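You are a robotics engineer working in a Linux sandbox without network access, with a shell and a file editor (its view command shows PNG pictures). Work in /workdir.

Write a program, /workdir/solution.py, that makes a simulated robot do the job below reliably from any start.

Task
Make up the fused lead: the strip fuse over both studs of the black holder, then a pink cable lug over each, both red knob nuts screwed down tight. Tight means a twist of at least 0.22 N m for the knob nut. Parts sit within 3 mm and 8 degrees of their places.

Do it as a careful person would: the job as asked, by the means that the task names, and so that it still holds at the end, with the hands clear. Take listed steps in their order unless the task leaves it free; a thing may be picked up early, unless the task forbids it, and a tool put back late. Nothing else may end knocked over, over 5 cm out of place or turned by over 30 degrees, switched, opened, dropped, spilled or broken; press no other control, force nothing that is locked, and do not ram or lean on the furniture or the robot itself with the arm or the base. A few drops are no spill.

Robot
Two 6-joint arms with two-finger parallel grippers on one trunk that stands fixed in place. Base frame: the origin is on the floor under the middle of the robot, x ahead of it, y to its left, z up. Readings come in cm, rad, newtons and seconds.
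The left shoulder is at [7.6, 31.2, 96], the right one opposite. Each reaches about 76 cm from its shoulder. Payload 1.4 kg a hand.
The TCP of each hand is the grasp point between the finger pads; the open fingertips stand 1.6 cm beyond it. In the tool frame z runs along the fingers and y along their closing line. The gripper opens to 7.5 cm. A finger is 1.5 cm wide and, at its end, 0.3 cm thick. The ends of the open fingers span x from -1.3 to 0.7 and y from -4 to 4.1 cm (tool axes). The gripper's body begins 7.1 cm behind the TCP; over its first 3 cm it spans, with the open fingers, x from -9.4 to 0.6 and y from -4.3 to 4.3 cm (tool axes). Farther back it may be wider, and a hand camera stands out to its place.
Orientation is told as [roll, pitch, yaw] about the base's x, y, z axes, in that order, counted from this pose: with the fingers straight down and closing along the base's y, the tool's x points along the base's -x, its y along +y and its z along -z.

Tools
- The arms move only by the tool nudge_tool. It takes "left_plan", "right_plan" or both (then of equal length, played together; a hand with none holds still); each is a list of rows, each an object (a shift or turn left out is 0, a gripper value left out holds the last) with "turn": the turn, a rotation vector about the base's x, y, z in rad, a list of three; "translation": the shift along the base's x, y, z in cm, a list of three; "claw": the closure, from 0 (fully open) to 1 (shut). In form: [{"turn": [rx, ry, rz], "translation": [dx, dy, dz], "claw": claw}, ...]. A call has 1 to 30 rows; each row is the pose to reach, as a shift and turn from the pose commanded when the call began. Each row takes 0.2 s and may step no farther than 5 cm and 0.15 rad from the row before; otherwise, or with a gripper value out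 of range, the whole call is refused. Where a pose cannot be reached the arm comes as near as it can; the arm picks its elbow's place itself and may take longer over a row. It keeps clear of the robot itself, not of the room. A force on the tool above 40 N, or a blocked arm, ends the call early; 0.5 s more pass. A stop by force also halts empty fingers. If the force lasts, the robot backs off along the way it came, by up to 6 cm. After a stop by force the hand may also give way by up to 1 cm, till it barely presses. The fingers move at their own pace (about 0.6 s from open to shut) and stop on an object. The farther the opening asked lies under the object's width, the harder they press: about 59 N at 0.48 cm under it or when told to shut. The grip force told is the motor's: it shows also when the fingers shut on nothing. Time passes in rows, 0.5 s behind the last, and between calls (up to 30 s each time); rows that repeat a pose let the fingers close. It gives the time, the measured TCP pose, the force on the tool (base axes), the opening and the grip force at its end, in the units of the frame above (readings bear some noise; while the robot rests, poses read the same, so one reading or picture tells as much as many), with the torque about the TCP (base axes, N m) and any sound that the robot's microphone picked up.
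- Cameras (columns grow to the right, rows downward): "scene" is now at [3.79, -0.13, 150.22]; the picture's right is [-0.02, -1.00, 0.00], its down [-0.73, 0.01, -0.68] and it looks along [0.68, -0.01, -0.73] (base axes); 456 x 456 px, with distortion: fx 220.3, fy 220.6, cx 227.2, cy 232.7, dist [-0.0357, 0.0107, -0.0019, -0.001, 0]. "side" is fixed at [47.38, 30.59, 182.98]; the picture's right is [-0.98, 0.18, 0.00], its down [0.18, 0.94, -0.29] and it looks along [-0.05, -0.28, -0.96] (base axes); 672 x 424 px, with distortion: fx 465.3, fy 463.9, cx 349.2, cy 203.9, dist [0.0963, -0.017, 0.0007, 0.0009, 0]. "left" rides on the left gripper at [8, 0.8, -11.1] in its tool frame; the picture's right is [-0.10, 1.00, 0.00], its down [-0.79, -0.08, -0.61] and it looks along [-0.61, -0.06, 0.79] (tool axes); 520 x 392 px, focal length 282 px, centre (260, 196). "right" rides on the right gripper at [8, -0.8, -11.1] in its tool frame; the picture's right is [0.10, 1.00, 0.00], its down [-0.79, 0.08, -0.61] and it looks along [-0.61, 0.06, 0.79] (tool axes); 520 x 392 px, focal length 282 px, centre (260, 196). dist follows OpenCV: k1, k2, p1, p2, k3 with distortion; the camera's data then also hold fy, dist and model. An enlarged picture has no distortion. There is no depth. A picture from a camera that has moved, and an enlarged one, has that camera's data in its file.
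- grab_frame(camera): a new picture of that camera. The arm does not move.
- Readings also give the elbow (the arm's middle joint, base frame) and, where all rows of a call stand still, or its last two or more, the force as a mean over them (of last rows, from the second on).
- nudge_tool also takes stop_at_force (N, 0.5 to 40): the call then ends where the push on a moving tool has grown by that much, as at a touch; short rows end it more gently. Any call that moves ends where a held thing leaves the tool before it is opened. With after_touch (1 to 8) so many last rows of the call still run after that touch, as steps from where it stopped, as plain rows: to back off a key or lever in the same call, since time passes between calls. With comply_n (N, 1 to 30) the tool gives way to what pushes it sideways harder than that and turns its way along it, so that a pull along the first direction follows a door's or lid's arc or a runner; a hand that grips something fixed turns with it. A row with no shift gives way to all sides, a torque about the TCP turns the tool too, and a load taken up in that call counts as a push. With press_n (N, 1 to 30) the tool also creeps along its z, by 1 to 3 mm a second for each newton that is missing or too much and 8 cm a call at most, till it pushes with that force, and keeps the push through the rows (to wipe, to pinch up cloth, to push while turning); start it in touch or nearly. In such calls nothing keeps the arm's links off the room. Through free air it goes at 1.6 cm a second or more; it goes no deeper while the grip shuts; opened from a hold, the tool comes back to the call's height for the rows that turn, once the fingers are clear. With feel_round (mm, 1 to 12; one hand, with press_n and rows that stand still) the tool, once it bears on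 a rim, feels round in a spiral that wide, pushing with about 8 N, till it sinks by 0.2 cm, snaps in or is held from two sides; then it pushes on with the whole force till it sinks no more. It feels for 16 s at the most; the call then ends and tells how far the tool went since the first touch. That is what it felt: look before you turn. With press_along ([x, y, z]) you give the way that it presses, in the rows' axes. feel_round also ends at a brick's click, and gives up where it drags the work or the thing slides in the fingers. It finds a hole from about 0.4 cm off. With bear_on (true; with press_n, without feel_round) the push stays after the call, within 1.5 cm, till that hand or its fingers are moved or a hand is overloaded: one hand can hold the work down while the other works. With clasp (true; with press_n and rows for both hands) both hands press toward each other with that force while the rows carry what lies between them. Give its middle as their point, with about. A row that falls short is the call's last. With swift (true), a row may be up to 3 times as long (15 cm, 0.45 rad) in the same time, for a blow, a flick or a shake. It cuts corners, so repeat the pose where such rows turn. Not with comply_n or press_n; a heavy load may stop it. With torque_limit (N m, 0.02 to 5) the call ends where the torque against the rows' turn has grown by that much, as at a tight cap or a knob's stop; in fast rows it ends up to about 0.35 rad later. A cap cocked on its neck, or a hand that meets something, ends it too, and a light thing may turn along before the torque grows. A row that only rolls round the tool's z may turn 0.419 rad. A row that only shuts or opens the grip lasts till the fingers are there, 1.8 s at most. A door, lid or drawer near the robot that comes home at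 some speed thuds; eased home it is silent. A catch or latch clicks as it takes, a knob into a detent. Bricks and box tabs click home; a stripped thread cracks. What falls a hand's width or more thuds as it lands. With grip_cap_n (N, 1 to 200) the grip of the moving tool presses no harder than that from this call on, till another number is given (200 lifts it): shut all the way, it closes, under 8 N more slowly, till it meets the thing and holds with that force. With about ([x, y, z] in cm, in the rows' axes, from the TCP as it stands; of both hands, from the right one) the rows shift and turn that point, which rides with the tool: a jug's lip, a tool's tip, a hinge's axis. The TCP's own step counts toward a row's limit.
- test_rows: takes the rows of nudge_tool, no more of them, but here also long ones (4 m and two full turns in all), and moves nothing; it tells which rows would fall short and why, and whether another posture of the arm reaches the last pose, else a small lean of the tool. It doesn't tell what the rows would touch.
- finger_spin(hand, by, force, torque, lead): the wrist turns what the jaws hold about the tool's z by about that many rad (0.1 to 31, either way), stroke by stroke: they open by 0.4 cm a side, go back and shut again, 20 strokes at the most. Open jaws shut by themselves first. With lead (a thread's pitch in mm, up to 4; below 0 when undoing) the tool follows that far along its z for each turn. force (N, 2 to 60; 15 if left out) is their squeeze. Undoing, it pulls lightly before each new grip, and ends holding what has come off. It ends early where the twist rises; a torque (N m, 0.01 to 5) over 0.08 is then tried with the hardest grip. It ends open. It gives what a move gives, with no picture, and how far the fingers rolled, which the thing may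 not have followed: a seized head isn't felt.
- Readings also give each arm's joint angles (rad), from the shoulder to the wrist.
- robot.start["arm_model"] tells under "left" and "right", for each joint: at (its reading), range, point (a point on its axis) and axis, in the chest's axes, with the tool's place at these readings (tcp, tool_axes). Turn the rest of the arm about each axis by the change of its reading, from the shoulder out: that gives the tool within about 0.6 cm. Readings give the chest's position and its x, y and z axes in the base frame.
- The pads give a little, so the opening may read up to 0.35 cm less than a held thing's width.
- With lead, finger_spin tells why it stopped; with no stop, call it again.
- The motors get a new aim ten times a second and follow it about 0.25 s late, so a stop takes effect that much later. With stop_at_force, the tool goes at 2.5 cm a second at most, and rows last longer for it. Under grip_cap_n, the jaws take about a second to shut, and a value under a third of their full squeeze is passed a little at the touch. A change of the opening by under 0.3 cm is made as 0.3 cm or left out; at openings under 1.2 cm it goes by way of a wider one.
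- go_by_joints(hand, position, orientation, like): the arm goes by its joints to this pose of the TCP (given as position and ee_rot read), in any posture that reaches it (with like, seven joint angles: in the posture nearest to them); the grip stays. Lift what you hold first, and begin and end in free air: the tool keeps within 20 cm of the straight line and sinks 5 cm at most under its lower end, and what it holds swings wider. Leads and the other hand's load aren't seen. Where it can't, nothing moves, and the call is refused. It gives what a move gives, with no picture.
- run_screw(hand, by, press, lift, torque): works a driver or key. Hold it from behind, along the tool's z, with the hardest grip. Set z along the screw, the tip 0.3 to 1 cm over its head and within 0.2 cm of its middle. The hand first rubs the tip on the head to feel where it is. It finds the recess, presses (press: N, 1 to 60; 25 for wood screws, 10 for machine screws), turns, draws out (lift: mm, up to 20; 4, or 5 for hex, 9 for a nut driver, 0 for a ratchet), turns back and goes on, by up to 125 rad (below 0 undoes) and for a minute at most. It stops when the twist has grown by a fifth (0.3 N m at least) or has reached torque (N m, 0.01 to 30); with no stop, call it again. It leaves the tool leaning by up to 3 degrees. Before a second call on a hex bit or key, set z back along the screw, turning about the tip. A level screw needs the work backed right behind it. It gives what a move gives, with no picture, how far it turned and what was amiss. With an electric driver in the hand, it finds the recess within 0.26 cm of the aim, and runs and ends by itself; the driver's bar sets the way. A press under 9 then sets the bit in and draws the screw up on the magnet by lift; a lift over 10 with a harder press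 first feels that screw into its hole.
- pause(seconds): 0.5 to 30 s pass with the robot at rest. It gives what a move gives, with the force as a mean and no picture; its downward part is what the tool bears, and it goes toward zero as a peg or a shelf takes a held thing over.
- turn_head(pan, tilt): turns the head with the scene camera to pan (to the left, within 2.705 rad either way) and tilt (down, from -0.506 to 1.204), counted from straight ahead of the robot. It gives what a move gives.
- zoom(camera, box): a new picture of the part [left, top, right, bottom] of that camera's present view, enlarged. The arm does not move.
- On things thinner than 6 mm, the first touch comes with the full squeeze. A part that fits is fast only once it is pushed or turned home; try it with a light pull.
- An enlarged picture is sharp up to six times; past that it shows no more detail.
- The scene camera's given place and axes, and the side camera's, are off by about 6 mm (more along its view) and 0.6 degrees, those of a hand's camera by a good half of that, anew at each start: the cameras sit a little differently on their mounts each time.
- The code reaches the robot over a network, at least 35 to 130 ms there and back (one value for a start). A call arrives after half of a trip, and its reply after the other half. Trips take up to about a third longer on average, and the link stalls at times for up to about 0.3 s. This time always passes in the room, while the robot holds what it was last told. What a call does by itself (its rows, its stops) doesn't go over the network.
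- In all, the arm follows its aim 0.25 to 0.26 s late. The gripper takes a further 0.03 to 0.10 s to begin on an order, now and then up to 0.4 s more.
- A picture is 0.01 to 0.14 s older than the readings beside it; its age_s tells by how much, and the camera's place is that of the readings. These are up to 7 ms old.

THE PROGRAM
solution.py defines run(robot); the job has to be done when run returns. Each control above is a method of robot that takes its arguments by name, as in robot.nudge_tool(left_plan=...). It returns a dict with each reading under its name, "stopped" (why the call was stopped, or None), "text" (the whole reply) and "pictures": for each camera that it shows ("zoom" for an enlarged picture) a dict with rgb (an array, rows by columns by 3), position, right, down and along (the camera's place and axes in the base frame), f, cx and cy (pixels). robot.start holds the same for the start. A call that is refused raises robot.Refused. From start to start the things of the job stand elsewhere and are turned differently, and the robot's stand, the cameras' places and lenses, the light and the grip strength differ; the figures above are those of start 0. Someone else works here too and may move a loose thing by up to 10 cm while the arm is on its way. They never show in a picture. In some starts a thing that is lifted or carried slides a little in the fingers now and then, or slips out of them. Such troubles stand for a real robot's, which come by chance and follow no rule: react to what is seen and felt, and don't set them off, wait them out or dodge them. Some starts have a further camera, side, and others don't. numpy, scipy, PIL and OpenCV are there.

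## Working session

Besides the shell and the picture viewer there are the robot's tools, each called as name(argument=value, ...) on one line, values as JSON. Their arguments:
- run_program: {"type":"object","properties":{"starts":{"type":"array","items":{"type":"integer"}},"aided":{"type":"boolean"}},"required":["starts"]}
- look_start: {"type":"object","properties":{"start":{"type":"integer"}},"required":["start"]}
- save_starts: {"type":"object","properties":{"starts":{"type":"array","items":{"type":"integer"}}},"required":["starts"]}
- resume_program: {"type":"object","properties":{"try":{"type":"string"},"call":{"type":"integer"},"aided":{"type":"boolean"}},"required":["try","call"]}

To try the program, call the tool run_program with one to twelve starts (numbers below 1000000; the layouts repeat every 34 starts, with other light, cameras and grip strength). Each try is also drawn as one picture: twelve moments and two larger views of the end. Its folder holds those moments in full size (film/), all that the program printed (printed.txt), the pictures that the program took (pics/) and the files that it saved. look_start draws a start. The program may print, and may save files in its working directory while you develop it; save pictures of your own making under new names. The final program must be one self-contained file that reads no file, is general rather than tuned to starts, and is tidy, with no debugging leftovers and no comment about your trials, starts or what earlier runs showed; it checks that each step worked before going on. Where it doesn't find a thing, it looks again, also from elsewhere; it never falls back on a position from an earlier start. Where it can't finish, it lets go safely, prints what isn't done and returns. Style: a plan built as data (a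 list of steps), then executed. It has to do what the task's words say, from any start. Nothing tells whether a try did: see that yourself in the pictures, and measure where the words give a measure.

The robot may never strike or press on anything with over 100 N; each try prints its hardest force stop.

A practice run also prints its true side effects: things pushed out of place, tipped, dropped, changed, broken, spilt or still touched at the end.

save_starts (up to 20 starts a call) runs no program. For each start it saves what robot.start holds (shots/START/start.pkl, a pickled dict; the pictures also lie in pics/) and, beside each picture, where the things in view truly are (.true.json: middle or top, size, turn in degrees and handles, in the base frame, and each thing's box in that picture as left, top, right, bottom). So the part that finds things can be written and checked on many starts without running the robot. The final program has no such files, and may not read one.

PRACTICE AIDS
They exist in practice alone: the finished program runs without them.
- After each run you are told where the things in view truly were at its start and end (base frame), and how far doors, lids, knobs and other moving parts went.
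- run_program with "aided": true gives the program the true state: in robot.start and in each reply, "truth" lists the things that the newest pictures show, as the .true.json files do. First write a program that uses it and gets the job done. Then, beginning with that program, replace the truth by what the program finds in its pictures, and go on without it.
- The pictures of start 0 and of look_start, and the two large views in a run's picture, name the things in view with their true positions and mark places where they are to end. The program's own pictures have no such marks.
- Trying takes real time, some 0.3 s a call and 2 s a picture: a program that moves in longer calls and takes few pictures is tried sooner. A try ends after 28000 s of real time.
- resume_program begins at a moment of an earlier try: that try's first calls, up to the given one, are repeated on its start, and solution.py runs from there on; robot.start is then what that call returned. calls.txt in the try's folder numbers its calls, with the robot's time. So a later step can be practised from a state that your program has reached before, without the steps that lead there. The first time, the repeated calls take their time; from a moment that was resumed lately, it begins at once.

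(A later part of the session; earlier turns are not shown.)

```bash
cd /workdir && ls && wc -l src/*.py dev/*.py solution.py && cat mk.sh && ls runs | tail -5
```

```text
dev
mk.sh
pics
runs
shots
solution.py
src
start0
    15 src/00_head.py
    82 src/10_geometry.py
   106 src/20_shapes.py
    96 src/25_parts.py
   150 src/30_vision.py
   171 src/32_finding.py
    64 src/34_ground.py
    82 src/36_kinds.py
   281 src/40_arm.py
   154 src/50_planning.py
   218 src/60_scene.py
   129 src/70_handling.py
   130 src/75_screwing.py
   176 src/80_job.py
    95 dev/base.py
    15 dev/c1.py
    22 dev/c2.py
    49 dev/c3.py
     9 dev/c4.py
    15 dev/c5.py
    40 dev/dbg.py
    25 dev/e1.py
    26 dev/e2.py
    37 dev/e3.py
    28 dev/e4.py
    28 dev/e5.py
    19 dev/kin0.py
    12 dev/lay.py
    15 dev/lay2.py
   148 dev/log.py
    14 dev/mont.py
    15 dev/s1.py
    83 dev/shapes_p.py
     7 dev/stop.py
     2 dev/sub.py
    18 dev/t1.py
    13 dev/t2.py
    19 dev/t3.py
    31 dev/t4.py
    34 dev/t5.py
    18 dev/vlib.py
    62 dev/x1.py
    24 dev/x2.py
    10 dev/x3.py
    26 dev/x4.py
    36 dev/x5.py
    25 dev/x6.py
    36 dev/x7.py
    18 dev/y1.py
    13 dev/y2.py
  2002 solution.py
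  4943 total
#!/bin/sh
# usage: mk.sh [dev files...]  -> solution.py
cd /workdir; cat src/[0-8]*.py "$@" > solution.py
023_start74
024_start58
025_start58
025_start73
025_start78
```

run_program(starts=[58,68,73,74], aided=true)

```text
start 58: the program ran to its end; ended at 2386 s after 1141 calls; force stops 0; side effects: none; picture: runs/026_start58/film.png
truly, at the start (base frame, cm): strip fuse middle [44.5, -17.0, 80.9], turned -90.0 degrees; crimped ring lug middle [36.7, 3.0, 80.0], turned 90.0 degrees; crimped ring lug middle [32.9, -16.2, 80.0], turned 30.0 degrees; knob nut middle [39.3, 20.5, 80.6], turned -43.0 degrees; knob nut middle [27.1, 5.3, 80.6], turned 32.0 degrees; short power cable middle [36.8, 14.0, 79.9]; fused lead pallet middle [37.0, 2.0, 79.1], turned -90.0 degrees; short power cable middle [42.4, -10.6, 79.9]; strip fuse holder middle [42.5, 2.0, 81.3], turned -90.0 degrees; direction switch middle [61.1, 24.1, 82.6], slid to 0.0 (shut 0.0, open 0.9); electric screwdriver middle [61.5, 23.8, 80.2], turned -83.0 degrees
truly, at the end (base frame, cm): strip fuse middle [42.4, 2.1, 82.6], turned -89.0 degrees; crimped ring lug middle [42.4, -2.6, 82.7], turned -91.0 degrees; crimped ring lug middle [42.5, 7.0, 83.3], turned 91.0 degrees; knob nut middle [42.5, 5.1, 84.0], turned 152.0 degrees; knob nut middle [42.5, -0.9, 83.6], turned -35.0 degrees
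truly, parts that move: direction switch slides from 0 (shut) to 9 (open) mm: 0 at the start, 0 to 0 on the way, 0 at the end; screwdriver trigger turns from 0 (shut) to 6 (open) degrees: -0 at the start, -0 to -0 on the way, -0 at the end; torque ring turns from -60 (shut) to 60 (open) degrees: -0 at the start, -0 to -0 on the way, -0 at the end; screwdriver bit turns from 0 (shut) to 360 (open) degrees: -0 at the start, -0 to -0 on the way, 0 at the end; air screwdriver bit turns from 0 (shut) to 360 (open) degrees: -0 at the start, -0 to -0 on the way, -0 at the end
Trying to put the fuse over both studs: the fuse is not on its seat.
Trying to screw the right nut down tight: the nut is not on its seat.
Trying to start a nut on the right stud: the right camera does not show the holder.
Trying to start a nut on the right stud: the right camera does not show the holder.
Trying to screw the right nut down tight: the nut is not on its seat.
Trying to screw the right nut down tight: the nut is not on its seat.
Trying to screw the right nut down tight: the fingers have lost the knob.
Trying to screw the right nut down tight: the fingers have lost the knob.
Trying to screw the right nut down tight: the nut is not on its seat.
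Trying to screw the right nut down tight: the nut is not on its seat.
Not done: screw the right nut down tight; set the right lug straight; check the lead with the hands clear.
[calls 1141 time 2386 real 3540]

start 68: the program ran to its end; ended at 1797 s after 905 calls; force stops 0; side effects: none; picture: runs/026_start68/film.png
truly, at the start (base frame, cm): strip fuse middle [54.5, -22.0, 80.9], turned -90.0 degrees; crimped ring lug middle [38.1, -7.9, 80.0], turned -91.0 degrees; crimped ring lug middle [49.1, 17.7, 80.0], turned 128.0 degrees; knob nut middle [59.8, 31.5, 79.2], turned 141.0 degrees; knob nut middle [39.0, 9.7, 80.6], turned 112.0 degrees; short power cable middle [37.9, -19.0, 79.9]; fused lead pallet middle [47.0, -3.0, 79.1], turned -90.0 degrees; strip fuse holder middle [52.5, -3.0, 81.3], turned -90.0 degrees; short power cable middle [42.3, 26.4, 79.9]
truly, at the end (base frame, cm): strip fuse middle [35.7, -11.3, 82.2], turned 143.0 degrees; crimped ring lug middle [33.2, -11.2, 82.5], turned -86.0 degrees; crimped ring lug middle [39.2, -14.4, 82.5], turned -43.0 degrees; knob nut middle [33.2, -9.4, 84.1], turned -43.0 degrees; knob nut middle [38.0, -13.2, 83.4], turned 23.0 degrees
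truly, parts that move: direction switch slides from 0 (shut) to 9 (open) mm: 0 at the start, 0 to 0 on the way, 0 at the end; torque ring turns from -60 (shut) to 60 (open) degrees: -0 at the start, -0 to -0 on the way, -0 at the end; screwdriver trigger turns from 0 (shut) to 6 (open) degrees: -0 at the start, -0 to -0 on the way, -0 at the end; screwdriver bit turns from 0 (shut) to 360 (open) degrees: -0 at the start, -0 to -0 on the way, 0 at the end; air screwdriver bit turns from 0 (shut) to 360 (open) degrees: -0 at the start, -0 to -0 on the way, -0 at the end
Trying to screw the left nut down tight: the right camera does not show the holder.
Trying to screw the left nut down tight: the nut is not on its seat.
Trying to start a nut on the left stud: the right camera does not show the holder.
Trying to start a nut on the left stud: a part has left its seat.
Trying to put a lug over the left stud: nudge_tool was refused: row 1 steps farther than a row can; nothing moved.
Trying to put a lug over the left stud: nudge_tool was refused: row 1 steps farther than a row can; nothing moved.
Trying to put a lug over the left stud: the part looks different each time.
Trying to put a lug over the left stud: the lug is no longer where it was.
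Trying to put a lug over the left stud: the part looks different each time.
Trying to put a lug over the left stud: the right hand does not hold the lug.
Trying to put a lug over the left stud: the part looks different each time.
Trying to put a lug over the left stud: the part looks different each time.
Trying to put a lug over the left stud: the part looks different each time.
Trying to put a lug over the left stud: the part looks different each time.
Trying to put a lug over the left stud: the part looks different each time.
Trying to put a lug over the left stud: the part looks different each time.
Trying to put a lug over the left stud: the part looks different each time.
Not done: put a lug over the left stud; start a nut on the left stud; start a nut on the right stud; screw the left nut down tight; set the left lug straight; screw the right nut down tight; set the right lug straight; check the lead with the hands clear.
[calls 905 time 1797 real 2482]

start 73: the program ran to its end; ended at 1625 s after 677 calls; force stops 1, the hardest at 40 N; side effects: fh lug1 on the floor; picture: runs/026_start73/film.png
truly, at the start (base frame, cm): strip fuse middle [44.5, -27.0, 80.9], turned -90.0 degrees; crimped ring lug middle [22.9, -13.7, 79.6], turned -65.0 degrees; crimped ring lug middle [35.1, -7.3, 80.0], turned 89.0 degrees; knob nut middle [38.0, 11.1, 80.6], turned 46.0 degrees; knob nut middle [30.7, -0.1, 80.6], turned -122.0 degrees; short power cable middle [27.7, -23.7, 79.8]; short power cable middle [35.2, 3.7, 79.9]; fused lead pallet middle [37.0, -8.0, 79.1], turned -90.0 degrees; strip fuse holder middle [42.5, -8.0, 81.3], turned -90.0 degrees; direction switch middle [61.1, 14.1, 82.6], slid to 0.0 (shut 0.0, open 0.9);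 electric screwdriver middle [61.5, 13.8, 80.2], turned -83.0 degrees; torque ring middle [60.0, 23.8, 80.2], turned to -0.0 degrees (shut -60.0, open 60.0); screwdriver trigger middle [63.1, 18.7, 80.2], turned to -0.0 degrees (shut 0.0, open 6.0); screwdriver cord middle [68.6, -26.8, 78.5]; screwdriver bit middle [59.5, 27.9, 80.2], turned to -0.0 degrees (shut 0.0, open 360.0)
truly, at the end (base frame, cm): strip fuse middle [42.6, -8.0, 82.2], turned 90.0 degrees; crimped ring lug middle [36.6, -49.4, 0.7], turned -158.0 degrees; crimped ring lug middle [42.6, -3.2, 82.9], turned 89.0 degrees; knob nut middle [28.4, -11.5, 80.6], turned 30.0 degrees; knob nut middle [30.7, -0.1, 80.6], turned -122.0 degrees
truly, parts that move: direction switch slides from 0 (shut) to 9 (open) mm: 0 at the start, 0 to 0 on the way, 0 at the end; torque ring turns from -60 (shut) to 60 (open) degrees: -0 at the start, -0 to -0 on the way, -0 at the end; screwdriver trigger turns from 0 (shut) to 6 (open) degrees: -0 at the start, -0 to -0 on the way, -0 at the end; screwdriver bit turns from 0 (shut) to 360 (open) degrees: -0 at the start, -0 to -0 on the way, -0 at the end; air screwdriver bit turns from 0 (shut) to 360 (open) degrees: -0 at the start, -0 to -0 on the way, -0 at the end
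Trying to put a lug over the right stud: the right arm was stopped: right hand out of reach, approached as far as the arm can.
Trying to put a lug over the right stud: the right arm was stopped: stopped in row 1 (right hand): the force on the tool passed its limit at 40 N (the readings are from after the stop); the commanded pose is now the measured one.
Trying to put a lug over the right stud: no lug is to be seen within reach.
Trying to put a lug over the right stud: no lug is to be seen within reach.
Trying to put a lug over the right stud: no lug is to be seen within reach.
Trying to put a lug over the right stud: no lug is to be seen within reach.
Trying to put a lug over the right stud: no lug is to be seen within reach.
Trying to put a lug over the right stud: no lug is to be seen within reach.
Trying to put a lug over the right stud: no lug is to be seen within reach.
Trying to put a lug over the right stud: no lug is to be seen within reach.
Trying to put a lug over the right stud: no lug is to be seen within reach.
Trying to put a lug over the right stud: no lug is to be seen within reach.
Trying to put a lug over the right stud: no lug is to be seen within reach.
Trying to put a lug over the right stud: no lug is to be seen within reach.
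Trying to put a lug over the right stud: no lug is to be seen within reach.
Trying to put a lug over the right stud: no lug is to be seen within reach.
Not done: put a lug over the right stud; start a nut on the left stud; start a nut on the right stud; screw the left nut down tight; set the left lug straight; screw the right nut down tight; set the right lug straight; check the lead with the hands clear.
[calls 677 time 1625 real 1375]

start 74: the program ran to its end; ended at 2339 s after 1101 calls; force stops 0; side effects: none; picture: runs/026_start74/film.png
truly, at the start (base frame, cm): strip fuse middle [39.5, -27.0, 80.9], turned -90.0 degrees; crimped ring lug middle [20.1, -12.7, 80.0], turned 4.0 degrees; crimped ring lug middle [44.0, 2.0, 80.0], turned 112.0 degrees; knob nut middle [34.0, 4.7, 80.6], turned -132.0 degrees; knob nut middle [41.0, 19.3, 80.6], turned 150.0 degrees; short power cable middle [30.9, -13.0, 81.1]; strip fuse holder middle [37.5, -8.0, 81.3], turned -90.0 degrees; fused lead pallet middle [32.0, -8.0, 79.1], turned -90.0 degrees; short power cable middle [39.8, 12.2, 79.9]; direction switch middle [56.1, 14.1, 82.6], slid to 0.0 (shut 0.0, open 0.9); electric screwdriver middle [56.5, 13.8, 80.2], turned -83.0 degrees; torque ring middle [55.0, 23.8, 80.2], turned to -0.0 degrees (shut -60.0, open 60.0); screwdriver trigger middle [58.1, 18.7, 80.2], turned to -0.0 degrees (shut 0.0, open 6.0); screwdriver bit middle [54.5, 27.9, 80.2], turned to -0.0 degrees (shut 0.0, open 360.0); screwdriver cord middle [63.6, -26.8, 78.5]; air screwdriver bit middle [60.5, 25.1, 78.8], turned to -0.0 degrees (shut 0.0, open 360.0)
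truly, at the end (base frame, cm): strip fuse middle [37.5, -8.0, 82.2], turned -90.0 degrees; crimped ring lug middle [37.2, -12.8, 82.5], turned -95.0 degrees; crimped ring lug middle [37.6, -3.3, 82.5], turned 89.0 degrees; knob nut middle [37.5, -4.9, 83.4], turned 35.0 degrees; knob nut middle [37.5, -11.0, 83.4], turned 178.0 degrees; short power cable middle [35.1, -23.5, 82.3]
truly, parts that move: direction switch slides from 0 (shut) to 9 (open) mm: 0 at the start, 0 to 0 on the way, 0 at the end; torque ring turns from -60 (shut) to 60 (open) degrees: -0 at the start, -0 to -0 on the way, -0 at the end; screwdriver trigger turns from 0 (shut) to 6 (open) degrees: -0 at the start, -0 to -0 on the way, -0 at the end; screwdriver bit turns from 0 (shut) to 360 (open) degrees: -0 at the start, -0 to -0 on the way, 0 at the end; air screwdriver bit turns from 0 (shut) to 360 (open) degrees: -0 at the start, -0 to -0 on the way, -0 at the end; air screwdriver lever turns from 0 (shut) to 6 (open) degrees: -0 at the start, -0 to -0 on the way, -0 at the end
Trying to put a lug over the right stud: the lug does not go over the stud.
Trying to set the right lug straight: the fingers have lost the knob.
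Trying to screw the right nut down tight: the nut is not on its seat.
Trying to screw the right nut down tight: the right arm was stopped: right hand out of reach, approached as far as the arm can.
Not done: set the right lug straight.
[calls 1101 time 2339 real 3678]
```

```bash
cd /workdir && cat src/75_screwing.py src/80_job.py
```

```text
# ---------------------------------------------------------------- screwing down

STROKE, PITCH = 60 * DEG, 0.125
SQUEEZE, TIGHT_TWIST = 40, 0.38    # N on the knob; N m beyond what the wrist shows while the nut runs free
SCREW_GRIPS = np.array(grips(NUT_CORE, Y, -Z, range(-48, 33, 4), 0.42, 0.45))


class Screwing:
    """A hand that turns a nut a sixth of a turn at a time."""

    def __init__(self, scene, side):
        self.scene, self.side, self.stud = scene, side, scene.stud(side)
        self.height = 0.0    # of the nut over the level at which it is tight
        self.drift, self.free_twists = np.zeros(3), []
        self.arm, self.tool = self.choose_grip(scene.arms)

    def choose_grip(self, arms):
        """The best hand, and its pose on two flats of the tight knob at the start of a stroke."""
        scene, nut = self.scene, self.scene.seated[NUTS, self.side]
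        upright = pose(rot(heading(nut.pose[:3, 0]) * Z), self.stud + (TIGHT_LEVEL + 0.2) * Z)
        tools = (upright @ np.array([pose(R) for R in turns(Z, range(0, 360, 15))]))[:, None] @ SCREW_GRIPS
        costs = tool_costs(arms, tools, scene.obstacles(without=nut), hand_points(2.5, NUTS.opening))[0]
        costs += 0.6 * (tools[..., :3, 1] @ scene.seated[LUGS, self.side].pose[:3, 0]) ** 2    # off the lug's sleeve
        costs = np.maximum.reduce([np.roll(costs, k, 1) for k in range(5)])[:, ::4]
        a, s, k = np.unravel_index(costs.argmin(), costs.shape)
        if costs[a, s, k] == NEVER:
            raise Trouble("no hand can turn the nut")
        return arms[a], shift(-0.2 * Z) @ tools[4 * s, k]

    @property
    def level_tool(self):
        return shift(max(0.0, self.height) * Z) @ self.tool

    def look(self):
        self.height = self.scene.check_seat(self.arm, NUTS, self.side).pose[2, 3] - PALLET_TOP - TIGHT_LEVEL

    def begin(self, angle=0.0):
        """Puts the open fingers round the knob, at an angle of the stroke."""
        arm, turned = self.arm, turn(angle * Z, self.stud)
        arm.travel(shift(4.5 * Z) @ turned @ self.tool, gap=NUTS.opening, rest=3)
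        self.scene.register(arm, doubt=1.2)
        self.look()
        self.tool = self.choose_grip([arm])[1]
        arm.settle(shift(3 * Z) @ turned @ self.tool, tries=2)
        self.scene.register(arm)
        arm.settle(turned @ self.level_tool)

    def end(self):
        self.arm.set_gap(NUTS.opening, 2, grip_cap_n=200)
        self.arm.slide(shift(4.5 * Z), 0.8, rest=3)
        self.look()

    def turn_knob(self, first, last, squeeze=None):
        """Turns from one angle of the stroke to another, gripping first if a squeeze is given; returns the twist."""
        grip = {"gap": 0, "grip_cap_n": squeeze} if squeeze else {}
        self.arm.orbit(self.level_tool, self.stud, first, last, **grip)
        if not NUTS.widths[0] < self.arm.gap < NUTS.widths[1]:
            raise Trouble("the fingers have lost the knob")
        self.height += PITCH * (last - first) / (2 * math.pi)
        return float(self.arm.sensor("wrist_torque")[2])

    def go_back(self, first, last):
        self.arm.orbit(shift(self.drift) @ self.level_tool, self.stud + self.drift, first, last, gap=NUTS.opening)
        wanted = turn(last * Z, self.stud) @ self.level_tool
        self.drift = np.clip(self.drift + 0.6 * (wanted[:3, 3] - self.arm.tool[:3, 3]), -0.8, 0.8)

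    def stroke(self, steps):
        """Grips, turns on in so many steps and goes back open; stops and returns True where the twist is reached."""
        angles = np.linspace(0, -STROKE, steps + 1)
        for first, last in zip(angles, angles[1:]):
            twist = self.turn_knob(first, last, None if first else SQUEEZE)
            if twist - min(0.2, np.median(self.free_twists[-24:] or [0.2])) > TIGHT_TWIST:
                return True
            self.free_twists.append(twist)
        self.go_back(-STROKE, 0)
        return False

    def tighten(self):
        """Turns in whole strokes while the nut is seen to be high, then in short steps till it is tight."""
        self.begin()
        for _ in range(6):
            count = min(12, int((self.height - 0.15) / PITCH * 2 * math.pi / STROKE))
            if any(self.stroke(1 if count > 2 else 4) for _ in range(count if count > 2 else 12)):
                self.end()
                if self.height < 0.3:
                    return
                self.loosen(6)
                raise Trouble("the nut binds before it is down")
            self.look()
        raise Trouble("the nut does not get tight")

    def loosen(self, strokes):
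        self.begin(-STROKE)
        for done in range(strokes):
            if done:
                self.go_back(0, -STROKE)
            self.turn_knob(-STROKE, 0, 200)
        self.end()


def fork_poses(stud, headings, down, sign):
    """Tool poses that point one way and straddle a cable as it swings round its stud."""
    cables = np.c_[np.cos(headings), np.sin(headings), 0 * headings]
    return [pose(np.c_[np.cross(closing, down), closing, down], stud + 6.5 * cable + 3.1 * Z + (0.9 - FINGER_TIP) * down)
            for cable, closing in zip(cables, sign * unit(np.cross(down, cables)))]


def swing_lug(scene, side, angle):
    """Leads the cable round the stud between the open fingers: by an angle, or by as much of it as a hand can."""
    lug, stud = scene.seated[LUGS, side], scene.stud(side)
    downs = [-R[:, 2] for R in [np.eye(3)] + products(turns(Z, range(0, 360, 30)), turns(Y, range(10, 51, 10)))]
    for share in (1, 0.5, 0.25):
        headings = heading(lug.core - stud) + np.linspace(0, share * angle, 3 + int(abs(share * angle) / 0.15))
        paths = np.array([fork_poses(stud, headings, down, sign) for down in downs for sign in (1, -1)])
        costs = tool_costs(scene.arms, paths, scene.obstacles(without=lug), hand_points(1.1, 3.0))[0].max(2)
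        a, k = np.unravel_index(costs.argmin(), costs.shape)
        if costs[a, k] < NEVER:
            break
    else:
        raise Trouble("no hand can reach the cable")
    arm, path = scene.arms[a], paths[k]
    way = arm.way_in(path[0])
    arm.travel(arm.backed_off(path[0], 4), gap=3.0, rest=3)
    scene.register(arm, doubt=1.2)
    arm.settle(path[0], way, 0.15, 2)
    arm.follow(path, gap=2 * CABLE_RADIUS + 0.3)
    arm.set_gap(3.0, 2)
    arm.withdraw(5)


# ---------------------------------------------------------------- the job

SWING_LIMIT = 5.5 * DEG    # how far a clamped lug may point off the holder's line


class Job:
    """The steps. Each works toward a goal, which counts as reached only once it has been seen or felt."""

    def __init__(self, robot):
        self.scene = Scene(robot)
        self.marks = set()
        self.aimed_swing = {1: 0.0, -1: 0.0}
        self.straightened = set()

    @property
    def reached(self):
        return self.marks | set(self.scene.seated)

    def prepare(self):
        self.clear_hands()
        self.scene.locate_holder()
        for arm in self.scene.arms:
            self.scene.calibrate(arm)
            arm.park()
        self.marks.add("ready")

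    def in_the_way(self, part, kind, side):
        """Whether a loose part hinders the fitting of the fuse or of a lug with its cable."""
        scene, points = self.scene, part.points
        if kind is LUGS:
            margin = 2.5 if part.kind is LUGS else 3.5
            return within(points, scene.holder, (-margin, margin, *sorted([2 * side, 25 * side]))).any()
        fuses = [other for other in scene.loose if other.kind is FUSES and other is not part]
        return kind is FUSES and part.kind is not FUSES and (
            within(points, scene.holder, (-2.4, 2.4, -7.3, 7.3)).any()
            or any(within(points, fuse.pose, (-1.5, 1.5, -4.4, 4.4)).any() for fuse in fuses))

    def move_for(self, part, sides, may_fit):
        scene, kind = self.scene, part.kind
        yaws = {FUSES: (0,), LUGS: (0, 10, -10, 20, -20), NUTS: (0, 20, 40)}[kind]
        seats = [(scene.seat(kind, side, yaw * DEG), abs(yaw) / 8 * (kind is LUGS)) for side in sides for yaw in yaws]
        others = [other for other in scene.loose if other is not part]
        return plan_move(part, seats, scene.arms, scene.obstacles(others), scene.obstacles(), scene.holder, may_fit)

    def next_move(self, kind, side):
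        """Clears the way first; of the parts that could be fitted, one that is in the way goes first."""
        scene = self.scene
        hindering = [part for part in scene.loose if self.in_the_way(part, kind, side)]
        moves = [self.move_for(part, [side], True) for part in scene.loose if part.kind is kind]
        move = min(filter(None, moves), key=lambda m: m.cost - 3 * any(m.part is p for p in hindering), default=None)
        for part in hindering:
            if not move or part is not move.part:
                aside = self.move_for(part, scene.free_sides(part.kind), False)
                if aside:
                    return aside, False
        if not move:
            raise Trouble(f"no {kind.name} is to be seen within reach")
        return move, True

    def fit(self, kind, side):
        """Makes one move toward getting a part onto its seat."""
        scene = self.scene
        self.marks -= {("tight", side), ("straight", side)}
        scene.survey()
        if any(part.kind is kind and scene.off_seat(part, side)[0] < 0.6 for part in scene.loose):
            try:
                scene.inspect(kind, side)
                return
            except Trouble:
                scene.survey()
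        if not any(part.kind is kind for part in scene.loose):
            scene.search(kind)
        move, may_fit = self.next_move(kind, side)
        for _ in range(3):
            arm, tool = move.arm, move.part.pose @ move.grip
            try:
                if approach(scene, move):
                    return carry_out(scene, move, side)
            except Trouble:
                arm.failures.append(tool)
                raise
            move = self.move_for(move.part, [side] if may_fit else scene.free_sides(move.part.kind), may_fit)
            if not move:
                raise Trouble("the part lies out of reach")
            if move.arm is not arm:
                arm.park()
        raise Trouble("the part looks different each time")

    def tighten(self, side):
        self.scene.park()
        self.scene.swing(side)
        screwing = Screwing(self.scene, side)
        try:
            screwing.tighten()
        except Trouble:
            screwing.arm.failures.append(screwing.tool)
            raise
        self.marks.add(("tight", side))

    def straighten(self, side):
        """A turning nut drags its lug round: if so, eases the nut and leads the lug back, to be tightened again."""
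        scene = self.scene
        scene.park()
        swing = scene.swing(side)
        if abs(swing) < SWING_LIMIT:
            return self.marks.add(("straight", side))
        if side in self.straightened:
            self.aimed_swing[side] = float(np.clip(self.aimed_swing[side] - swing, -0.3, 0.6))
        self.straightened.discard(side)
        self.marks.discard(("tight", side))
        Screwing(scene, side).loosen(1)
        for _ in range(5):
            scene.park()
            angle = self.aimed_swing[side] - scene.swing(side)
            if abs(angle) < 0.6 * SWING_LIMIT:
                return self.straightened.add(side)
            swing_lug(scene, side, angle)

    def check(self):
        self.scene.survey()
        self.marks.add("checked")

    def clear_hands(self):
        """Lets go, lifts the hands off the work and stands them aside."""
        for arm in self.scene.arms:
            if arm.tool[2, 3] < CARRY_LEVEL - 3:
                with suppress(Trouble):
                    arm.set_gap(min(FULL_GAP, arm.gap + 1.3) if arm.holds else arm.gap, 2, grip_cap_n=200)
                    arm.withdraw(4)
            with suppress(Trouble):
                arm.park()
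            with suppress(Trouble):
                arm.resync()


@dataclass(frozen=True)
class Step:
    name: str
    goal: object
    action: object
    arguments: tuple = ()
    attempts: int = 6
    needed: bool = True    # whether the job has to stop if the goal is not reached


PLAN = [
    Step("find the holder and calibrate the hands", "ready", Job.prepare),
    Step("put the fuse over both studs", (FUSES, 0), Job.fit, (FUSES, 0), 16),
    Step("put a lug over the left stud", (LUGS, 1), Job.fit, (LUGS, 1), 16),
    Step("put a lug over the right stud", (LUGS, -1), Job.fit, (LUGS, -1), 16),
    Step("start a nut on the left stud", (NUTS, 1), Job.fit, (NUTS, 1), 16),
    Step("start a nut on the right stud", (NUTS, -1), Job.fit, (NUTS, -1), 16),
    Step("screw the left nut down tight", ("tight", 1), Job.tighten, (1,), 10),
    Step("set the left lug straight", ("straight", 1), Job.straighten, (1,), 4, needed=False),
    Step("screw the right nut down tight", ("tight", -1), Job.tighten, (-1,), 10),
    Step("set the right lug straight", ("straight", -1), Job.straighten, (-1,), 4, needed=False),
    Step("check the lead with the hands clear", "checked", Job.check),
]


def run(robot):
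    job, attempts = Job(robot), Counter()
    while True:
        undone = [step for step in PLAN if step.goal not in job.reached]
        step = next((step for step in undone if step.needed or attempts[step] < step.attempts), None)
        if step is None or attempts[step] == step.attempts:
            break
        attempts[step] += 1
        try:
            step.action(job, *step.arguments)
        except Trouble as trouble:
            print(f"Trying to {step.name}: {trouble}.")
            job.clear_hands()
    if undone:
        job.clear_hands()
    print("Not done: " + "; ".join(step.name for step in undone) + "." if undone else "The fused lead is made up.")
```

```bash
cd /workdir && cat src/60_scene.py src/70_handling.py
```

```text
# ---------------------------------------------------------------- what is where

TRUSTED = 0.68      # of a part that is found without a hint
RECOGNISED = 0.5    # of a part that is found where it was expected
LUG_LEVEL = PAD_TOP + FUSE_TAB
SEAT_LEVELS = {FUSES: PAD_TOP, LUGS: LUG_LEVEL, NUTS: STUD_TOP - 0.3}
TIGHT_LEVEL = 2.8    # of the underside of a nut that is down


class Scene:
    """The holder, the parts that sit on it, and the loose ones."""

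    def __init__(self, robot):
        self.link = Link(robot)
        self.head = Head(self.link)
        self.arms = [Arm(self.link, hand) for hand in ("left", "right")]
        self.holder = self.ground = None
        self.seated = {}    # (kind, side) -> Part
        self.loose = []

    def seat(self, kind, side, yaw=0.0):
        outward = side * math.pi / 2 if kind is LUGS else 0.0
        return self.holder @ pose(rot((outward + yaw) * Z), (0, side * STUD_Y, SEAT_LEVELS[kind]))

    def stud(self, side):
        return apply(self.holder, side * STUD_Y * Y)

    def free_sides(self, kind):
        return [side for side in kind.sides if (kind, side) not in self.seated]

    def at_stud(self, part, side):
        """Whether a part lies about where it would on its stud."""
        out = (part.core - self.stud(side)) * (1, 1, 0)
        if part.kind is LUGS:
            return abs(norm(out) - LUG_CORE[0]) < 0.9 and abs(unit(out) @ part.pose[:3, 0]) > 0.9
        return norm(out) < 1.1

    def off_seat(self, part, side):
        """How far a part's holes are from their studs, and how high it is over its seat."""
        seat = self.seat(part.kind, side)
        holes = apply(part.pose, [STUD_Y * Y, -STUD_Y * Y] if part.kind is FUSES else [np.zeros(3)])
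        studs = apply(self.holder, [STUD_Y * Y, -STUD_Y * Y] if part.kind is FUSES else [side * STUD_Y * Y])
        apart = np.linalg.norm(holes[:, None, :2] - studs[:, :2], axis=2)
        return float(apart.min(1).max()), float(holes[:, 2].max() - seat[2, 3])

    def obstacles(self, loose=(), without=None):
        fixed = self.ground.with_parts([part for part in self.seated.values() if part is not without])
        for start, top in ((WORK_AREA[1] + 0.5, 3.6), (WORK_AREA[1] + 9, 12.0)):
            fixed.add(apply(self.holder, at_height(rectangle(start, 60, -70, 70), top)))
        return Obstacles(fixed, loose)

    def park(self):
        for arm in self.arms:
            arm.park()

    def overview(self):
        self.park()
        return [self.head.look((38, y, PALLET_TOP), 29) for y in (25, -27)]

    def locate_holder(self):
        for tilt in (1.05, 0.8, 1.2):
            self.head.aim(tilt)
            for guess in holder_guesses(self.overview()):
                fit = fit_shape(HOLDER, guess, [self.head.look(guess[:3, 3], 11)], 0.6, (1, 1, 0.01, 0.001, 0.001, 0.1))
                if fit.match > 0.33:
                    self.holder = pose(rot(heading(fit.pose[:3, 0]) * Z), (*fit.pose[:2, 3], PALLET_TOP))
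                    self.ground = fixture(self.holder)
                    return
        raise Trouble("the holder is not to be seen")

    def calibrate(self, arm):
        """Finds how the hand's camera sits by its picture of the fingers, then the hand's pose by the holder."""
        tries = []
        for place in ((-11, 12 * arm.side, 10), (-12, 22 * arm.side, 10), (-13, 0, 10)):
            arm.travel(vantage(arm, apply(self.holder, place), 0.0, 46), gap=5, rest=4)
            view = arm.look(apply(arm.tool, Z), 3.5)
            view.cover = []
            fit = fit_shape(fingers_shape(arm.gap), arm.tool, [view], 0.6, (0.3, 0.3, 0.3, 0.005, 0.005, 0.005))
            tries.append((fit.match, inv(fit.pose) @ view.camera))
            if fit.match > 0.45:
                break
        arm.mount = max(tries, key=lambda found: found[0])[1]
        for pitch, place in ((-0.15, (-3, 2 * arm.side, 11)), (0, (-2, 0, 14))):
            arm.travel(vantage(arm, apply(self.holder, place), pitch, 46), gap=FULL_GAP, rest=4)
            fit = find_holder(arm.look(), self.holder, 3.6)
            if fit.match > 0.3:
                return arm.correct(self.holder @ inv(fit.pose) @ arm.tool)
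        raise Trouble(f"the {arm.hand} camera does not show the holder")

    def register(self, arm, carried=None, doubt=0.3):
        """Corrects the hand's pose by a picture of the holder, and returns that picture."""
        view = arm.look(apply(self.holder, (0, 0, 2)), 8)
        fingers = view.cover
        view.cover = fingers + [(part.kind.shape, part.pose) for part in self.seated.values()]
        view.cover += [(carried[0].shape, arm.tool @ carried[1])] if carried else []
        fit = find_holder(view, self.holder, doubt)
        if fit.match < 0.25:
            raise Trouble(f"the {arm.hand} camera does not show the holder")
        correction = self.holder @ inv(fit.pose)
        arm.correct(correction @ arm.tool)
        view.camera = correction @ view.camera
        view.cover = [(shape, arm.tool) for shape, _ in fingers]
        return view

    def close_up(self, kind, look, point, guesses=(), doubt=2.0):
        """The part of this kind that is nearest to a point, by an enlarged picture."""
        view = look(point, kind.radius + doubt)
        expected, parts = view.project(point), []
        for pixel in sorted(spots(kind, view, view.scale(point)), key=lambda spot: norm(spot - expected))[:2] + [expected]:
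            parts.append(identify(kind, view, pixel, self.ground, guesses))
            if parts[-1].trust > TRUSTED:
                break
        return max(parts, key=lambda part: part.trust)

    def collect(self, kind, views, look, scale, known=()):
        """The known parts of a kind, and those that these pictures show besides, each checked in a close-up."""
        guesses = [self.seat(kind, side) for side in kind.sides]
        rough = [identify(kind, view, pixel, self.ground, guesses, 2)
                 for view in views for pixel in spots(kind, view, scale)
                 if within(view.on_level(pixel, PALLET_TOP + 1), self.holder, WORK_AREA)]
        parts = list(known)
        for guess in sorted(rough, key=lambda part: -part.trust):
            if guess.trust > RECOGNISED and len(parts) < len(kind.sides) and is_new(guess, parts):
                part = self.close_up(kind, look, guess.core, guesses)
                if part.trust > TRUSTED and is_new(part, parts, 2.5 if known else 1.2):
                    parts.append(part)
        return parts

    def search(self, kind):
        """Looks with the hands' cameras till they show a loose part that the scene camera does not."""
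        known = [part for part in self.loose + list(self.seated.values()) if part.kind is kind]
        for (x, y), arm in itertools.product(((25, 2), (25, 24), (38, 10), (36, 38)), self.arms):
            place = np.array([x, y * arm.side, 97.0])
            way = rot(heading(place - BASES[arm.hand]) * Z) @ rot(0.3 * Y) @ DOWN
            arm.travel(pose(way, place), gap=FULL_GAP, rest=3)
            view = arm.look()
            found = self.collect(kind, [view], arm.look, view.f / 30, known)[len(known):]
            arm.park()
            if found:
                self.loose += found
                return

    def survey(self):
        """Finds the loose parts afresh; raises Trouble if one of them has come off its seat."""
        views, before = self.overview(), set(self.seated)
        self.loose = []
        for kind, upper in zip(KINDS, KINDS[1:] + (None,)):
            sides = [side for side in kind.sides if (kind, side) in self.seated]
            pinned = [side for side in sides if any(key[0] is upper and side * key[1] >= 0 for key in self.seated)]
            if len(pinned) < len(kind.sides):
                parts = self.collect(kind, views, self.head.look, 7)
                loose = [part for part in parts if not any(self.at_stud(part, side) for side in sides)]
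                for side in set(sides) - set(pinned):
                    if len(loose) + len(sides) > len(kind.sides) and not any(self.at_stud(part, side) for part in parts):
                        del self.seated[kind, side]
                self.loose += loose
        for side in LUGS.sides:
            if (NUTS, side) in self.seated:
                self.swing(side)
        dark = from_above(views, DARK, PALLET_TOP + CABLE_RADIUS)
        for part in self.loose + list(self.seated.values()):
            if part.kind is LUGS:
                part.cable = trace_cable(part.pose, dark, self.ground)
        if before != set(self.seated):
            raise Trouble("a part has left its seat")

    def swing(self, side):
        """How far the lug under a nut is turned from pointing along the holder, by the scene camera."""
        view = self.head.look(self.stud(side) + 3 * Z, 7)
        view.cover += [(part.kind.shape, part.pose) for part in self.seated.values() if part.kind is NUTS]
        patch = Patch(view, self.stud(side) + 3 * Z, 5.5)
        nut = self.seated[NUTS, side].pose[2, 3] - PALLET_TOP - TIGHT_LEVEL
        poses = [shift((0.12 + max(0.0, 0.6 * nut)) * Z) @ self.seat(LUGS, side, yaw) @ turn(max(0.0, 0.2 * nut) * Y)
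                 for yaw in np.arange(-150, 151, 4) * DEG]
        start = max(poses, key=lambda T: patch.overlap(LUGS, T))
        lug = best_fit(LUGS, patch, [(0, start)], (0.02, 0.02, 0.02, 0.01, 0.01, 0.2), 0.15)
        if lug.trust < RECOGNISED:
            raise Trouble("the lug is not to be seen under its nut")
        lug.cable = apply(lug.pose, np.arange(5, 21)[:, None] * X + SLEEVE_Z * Z)
        self.seated[LUGS, side] = lug
        return wrap(heading(lug.core - self.stud(side)) - heading(self.seat(LUGS, side)[:3, 0]))

    def check_seat(self, arm, kind, side):
        """Looks at a seat with a hand's camera, and notes the part if it is there."""
        known = self.seated.get((kind, side))
        view = self.register(arm, None if known else (kind, inv(arm.tool) @ self.seat(kind, side)))
        guesses = [self.seat(kind, side)]
        if kind is NUTS:
            guesses = [shift(-drop * Z) @ self.seat(kind, side, yaw * DEG) for drop in (0, 0.6) for yaw in (0, 20, 40)]
        if kind is LUGS:
            guesses += [self.seat(kind, side, yaw * DEG) @ turn(0.12 * Y, 4 * X) for yaw in (-24, -12, 0, 12, 24)]
        patch = Patch(view, apply(guesses[0], kind.core), kind.radius + 1.2)
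        part = best_fit(kind, patch, [(0, T) for T in guesses], (0.2, 0.2, 0.4, 0.08, 0.08, 0.2))
        aside, above = self.off_seat(part, side)
        if part.trust < RECOGNISED or aside > 0.35 or above > (1.2 if kind is LUGS else 0.7) or tilt_of(part.pose) > 0.35:
            self.seated.pop((kind, side), None)
            raise Trouble(f"the {kind.name} is not on its seat")
        self.seated[kind, side] = part
        return part

    def inspect(self, kind, side):
        """Brings the nearer hand's camera over a seat to check it."""
        arm = min(self.arms, key=lambda arm: norm(self.stud(side) - BASES[arm.hand]))
        arm.travel(vantage(arm, self.stud(side) + 8.5 * Z, -0.1, 48), gap=5.5, rest=3)
        self.register(arm, doubt=1.2)
        return self.check_seat(arm, kind, side)


def vantage(arm, point, pitch, reach):
    """A tool pose from which the hand's camera looks out over a point; it stays within a reach of the arm's base."""
    out = (point - BASES[arm.hand]) * (1, 1, 0)
    return pose(rot(heading(out) * Z) @ rot(pitch * Y) @ DOWN, point - unit(out) * max(0.0, norm(out) - reach))


def is_new(part, parts, distance=1.2):
    return all(norm((part.core - other.core)[:2]) > distance for other in parts)


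# ---------------------------------------------------------------- picking and placing

class Load:
    """A part in a hand."""

    def __init__(self, arm, kind, grip):
        self.arm, self.kind, self.grip = arm, kind, grip
        self.held, self.taken_at = inv(grip), arm.tool

    @property
    def pose(self):
        return self.arm.tool @ self.held

    def tool_for(self, goal):
        """The tool pose that puts the part at a goal; a nut's turn about its axis does not matter."""
        spin = heading((self.grip @ self.held)[:, 0]) if self.kind is NUTS else 0.0
        return goal @ pose(rot(spin * Z)) @ inv(self.held)

    def check_grip(self):
        if not self.kind.widths[0] - 0.15 < self.arm.gap < self.kind.widths[1] + 0.15:
            raise Trouble(f"the {self.arm.hand} hand does not hold the {self.kind.name}")

    def measure(self, view=None):
        """Finds where the part is between the fingers; it may have slid or swivelled."""
        self.check_grip()
        kind, core = self.kind, apply(self.pose, self.kind.core)
        view = view or self.arm.look(core, kind.radius + 0.7)
        patch, play = Patch(view, core, kind.radius + 1.2), (0.15, 0.15, 0.15, 0.05, 0.05, 0.05)
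        part = best_fit(kind, patch, [(0, self.pose)], play, 0.2)
        if part.trust < TRUSTED:
            swivelled = [turn(a * DEG * self.arm.tool[:3, 1], core) @ self.arm.tool @ inv(self.grip)
                         for a in (0, 10, -10, 22, -22, 40, -40)]
            other = best_fit(kind, patch, [(0, patch.slide(kind, T)[1]) for T in swivelled], 2 * np.array(play))
            part = other if other.trust > part.trust + 0.1 else part
        if part.trust < RECOGNISED - 0.1:
            raise Trouble(f"the {kind.name} is not to be seen between the fingers")
        self.held = inv(self.arm.tool) @ part.pose
        return part

    def release(self):
        self.arm.slide(shift(0.5 * Z))
        self.arm.set_gap(self.arm.gap + 1.0, 2)
        self.arm.withdraw(4.5, rest=3)

    def lay_down(self, tool):
        self.arm.travel(self.arm.backed_off(tool, 4), step=3.0)
        self.arm.settle(shift(-0.1 * Z) @ tool, self.arm.way_in(tool), tries=1)
        self.release()


def approach(scene, move):
    """Brings the open hand over the part and looks; returns whether the part lies as the move assumes."""
    arm, part, kind = move.arm, move.part, move.part.kind
    arm.travel(arm.backed_off(part.pose @ move.grip, 4), gap=kind.opening, rest=3)
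    others = [other for other in scene.loose + list(scene.seated.values()) if other.kind is kind and other is not part]
    seen = scene.close_up(kind, arm.look, part.core, [part.pose], 3.5)
    if seen.trust < RECOGNISED or not is_new(seen, others):
        raise Trouble(f"the {kind.name} is no longer where it was")
    seen.pose = min((seen.pose @ spin for spin in kind.spins), key=lambda T: gap_between(T, part.pose)[1])
    distance, angle = gap_between(seen.pose, part.pose)
    part.pose = seen.pose
    return distance < 2.5 and angle < 0.25


def pick(move):
    arm, part, kind = move.arm, move.part, move.part.kind
    way = arm.way_in(part.pose @ move.grip)
    arm.settle(shift(-1.8 * way) @ part.pose @ move.grip, way, tries=2)
    patch = Patch(arm.look(part.core, kind.radius + 1), part.core, kind.radius + 1)
    seen = best_fit(kind, patch, [(0, part.pose), (0, patch.slide(kind, part.pose)[1])], (0.3, 0.3, 0.3, 0.04, 0.04, 0.1))
    if seen.trust < RECOGNISED:
        raise Trouble(f"the {kind.name} is no longer where it was")
    arm.settle(seen.pose @ move.grip, way, 0.12)
    arm.set_gap(0, 3, grip_cap_n=200)
    return Load(arm, kind, move.grip)


def line_up(scene, load, goal, side, lift):
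    """Holds a part just over the studs and corrects till its holes are in line with them."""
    arm = load.arm
    for round_, spare in enumerate((1.0, 0, 0, 0, 0, 0)):
        arm.settle(load.tool_for(shift((lift + spare) * Z) @ goal))
        part = load.measure(scene.register(arm, (load.kind, load.held), 0.3 if round_ else 1.2))
        if round_ and scene.off_seat(part, side)[0] < 0.05 + 0.02 * round_:
            break


def put_on(scene, load, goal, side):
    """Lowers a part over its studs, looks whether it went down, and lets go."""
    arm, kind = load.arm, load.kind
    lift = STUD_TOP + 0.6 - SEAT_LEVELS[kind]
    arm.travel(load.tool_for(shift((lift + 3) * Z) @ goal), step=3.0)
    for _ in range(3):
        line_up(scene, load, goal, side, lift)
        height = load.pose[2, 3] - goal[2, 3]
        arm.slide(shift(-(height + (0.5 if kind is NUTS else 0.8)) * Z), 0.25, rest=3)
        aside, above = scene.off_seat(load.measure(scene.register(arm, (kind, load.held))), side)
        if aside < 0.3 and above < 0.9:
            break
        arm.slide(shift((lift + 2.5) * Z))
    else:
        raise Trouble(f"the {kind.name} does not go over the stud")
    if kind is NUTS:
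        arm.orbit(shift(-0.2 * Z) @ load.tool_for(goal), goal[:3, 3], 0, -STROKE)
    load.release()


def carry_out(scene, move, side):
    """Picks the part and takes it to the goal; if that fails with the part in hand, it is laid back."""
    arm = move.arm
    load = pick(move)
    try:
        load.check_grip()
        arm.withdraw(5, rest=2)
        load.measure()
        if move.fits:
            put_on(scene, load, move.goal, side)
        else:
            load.lay_down(load.tool_for(move.goal))
    except Trouble:
        arm.failures.append(move.goal @ move.grip)
        if arm.holds:
            arm.withdraw(3)
            load.lay_down(load.taken_at)
        raise
    if move.fits:
        scene.check_seat(arm, move.part.kind, side)
```

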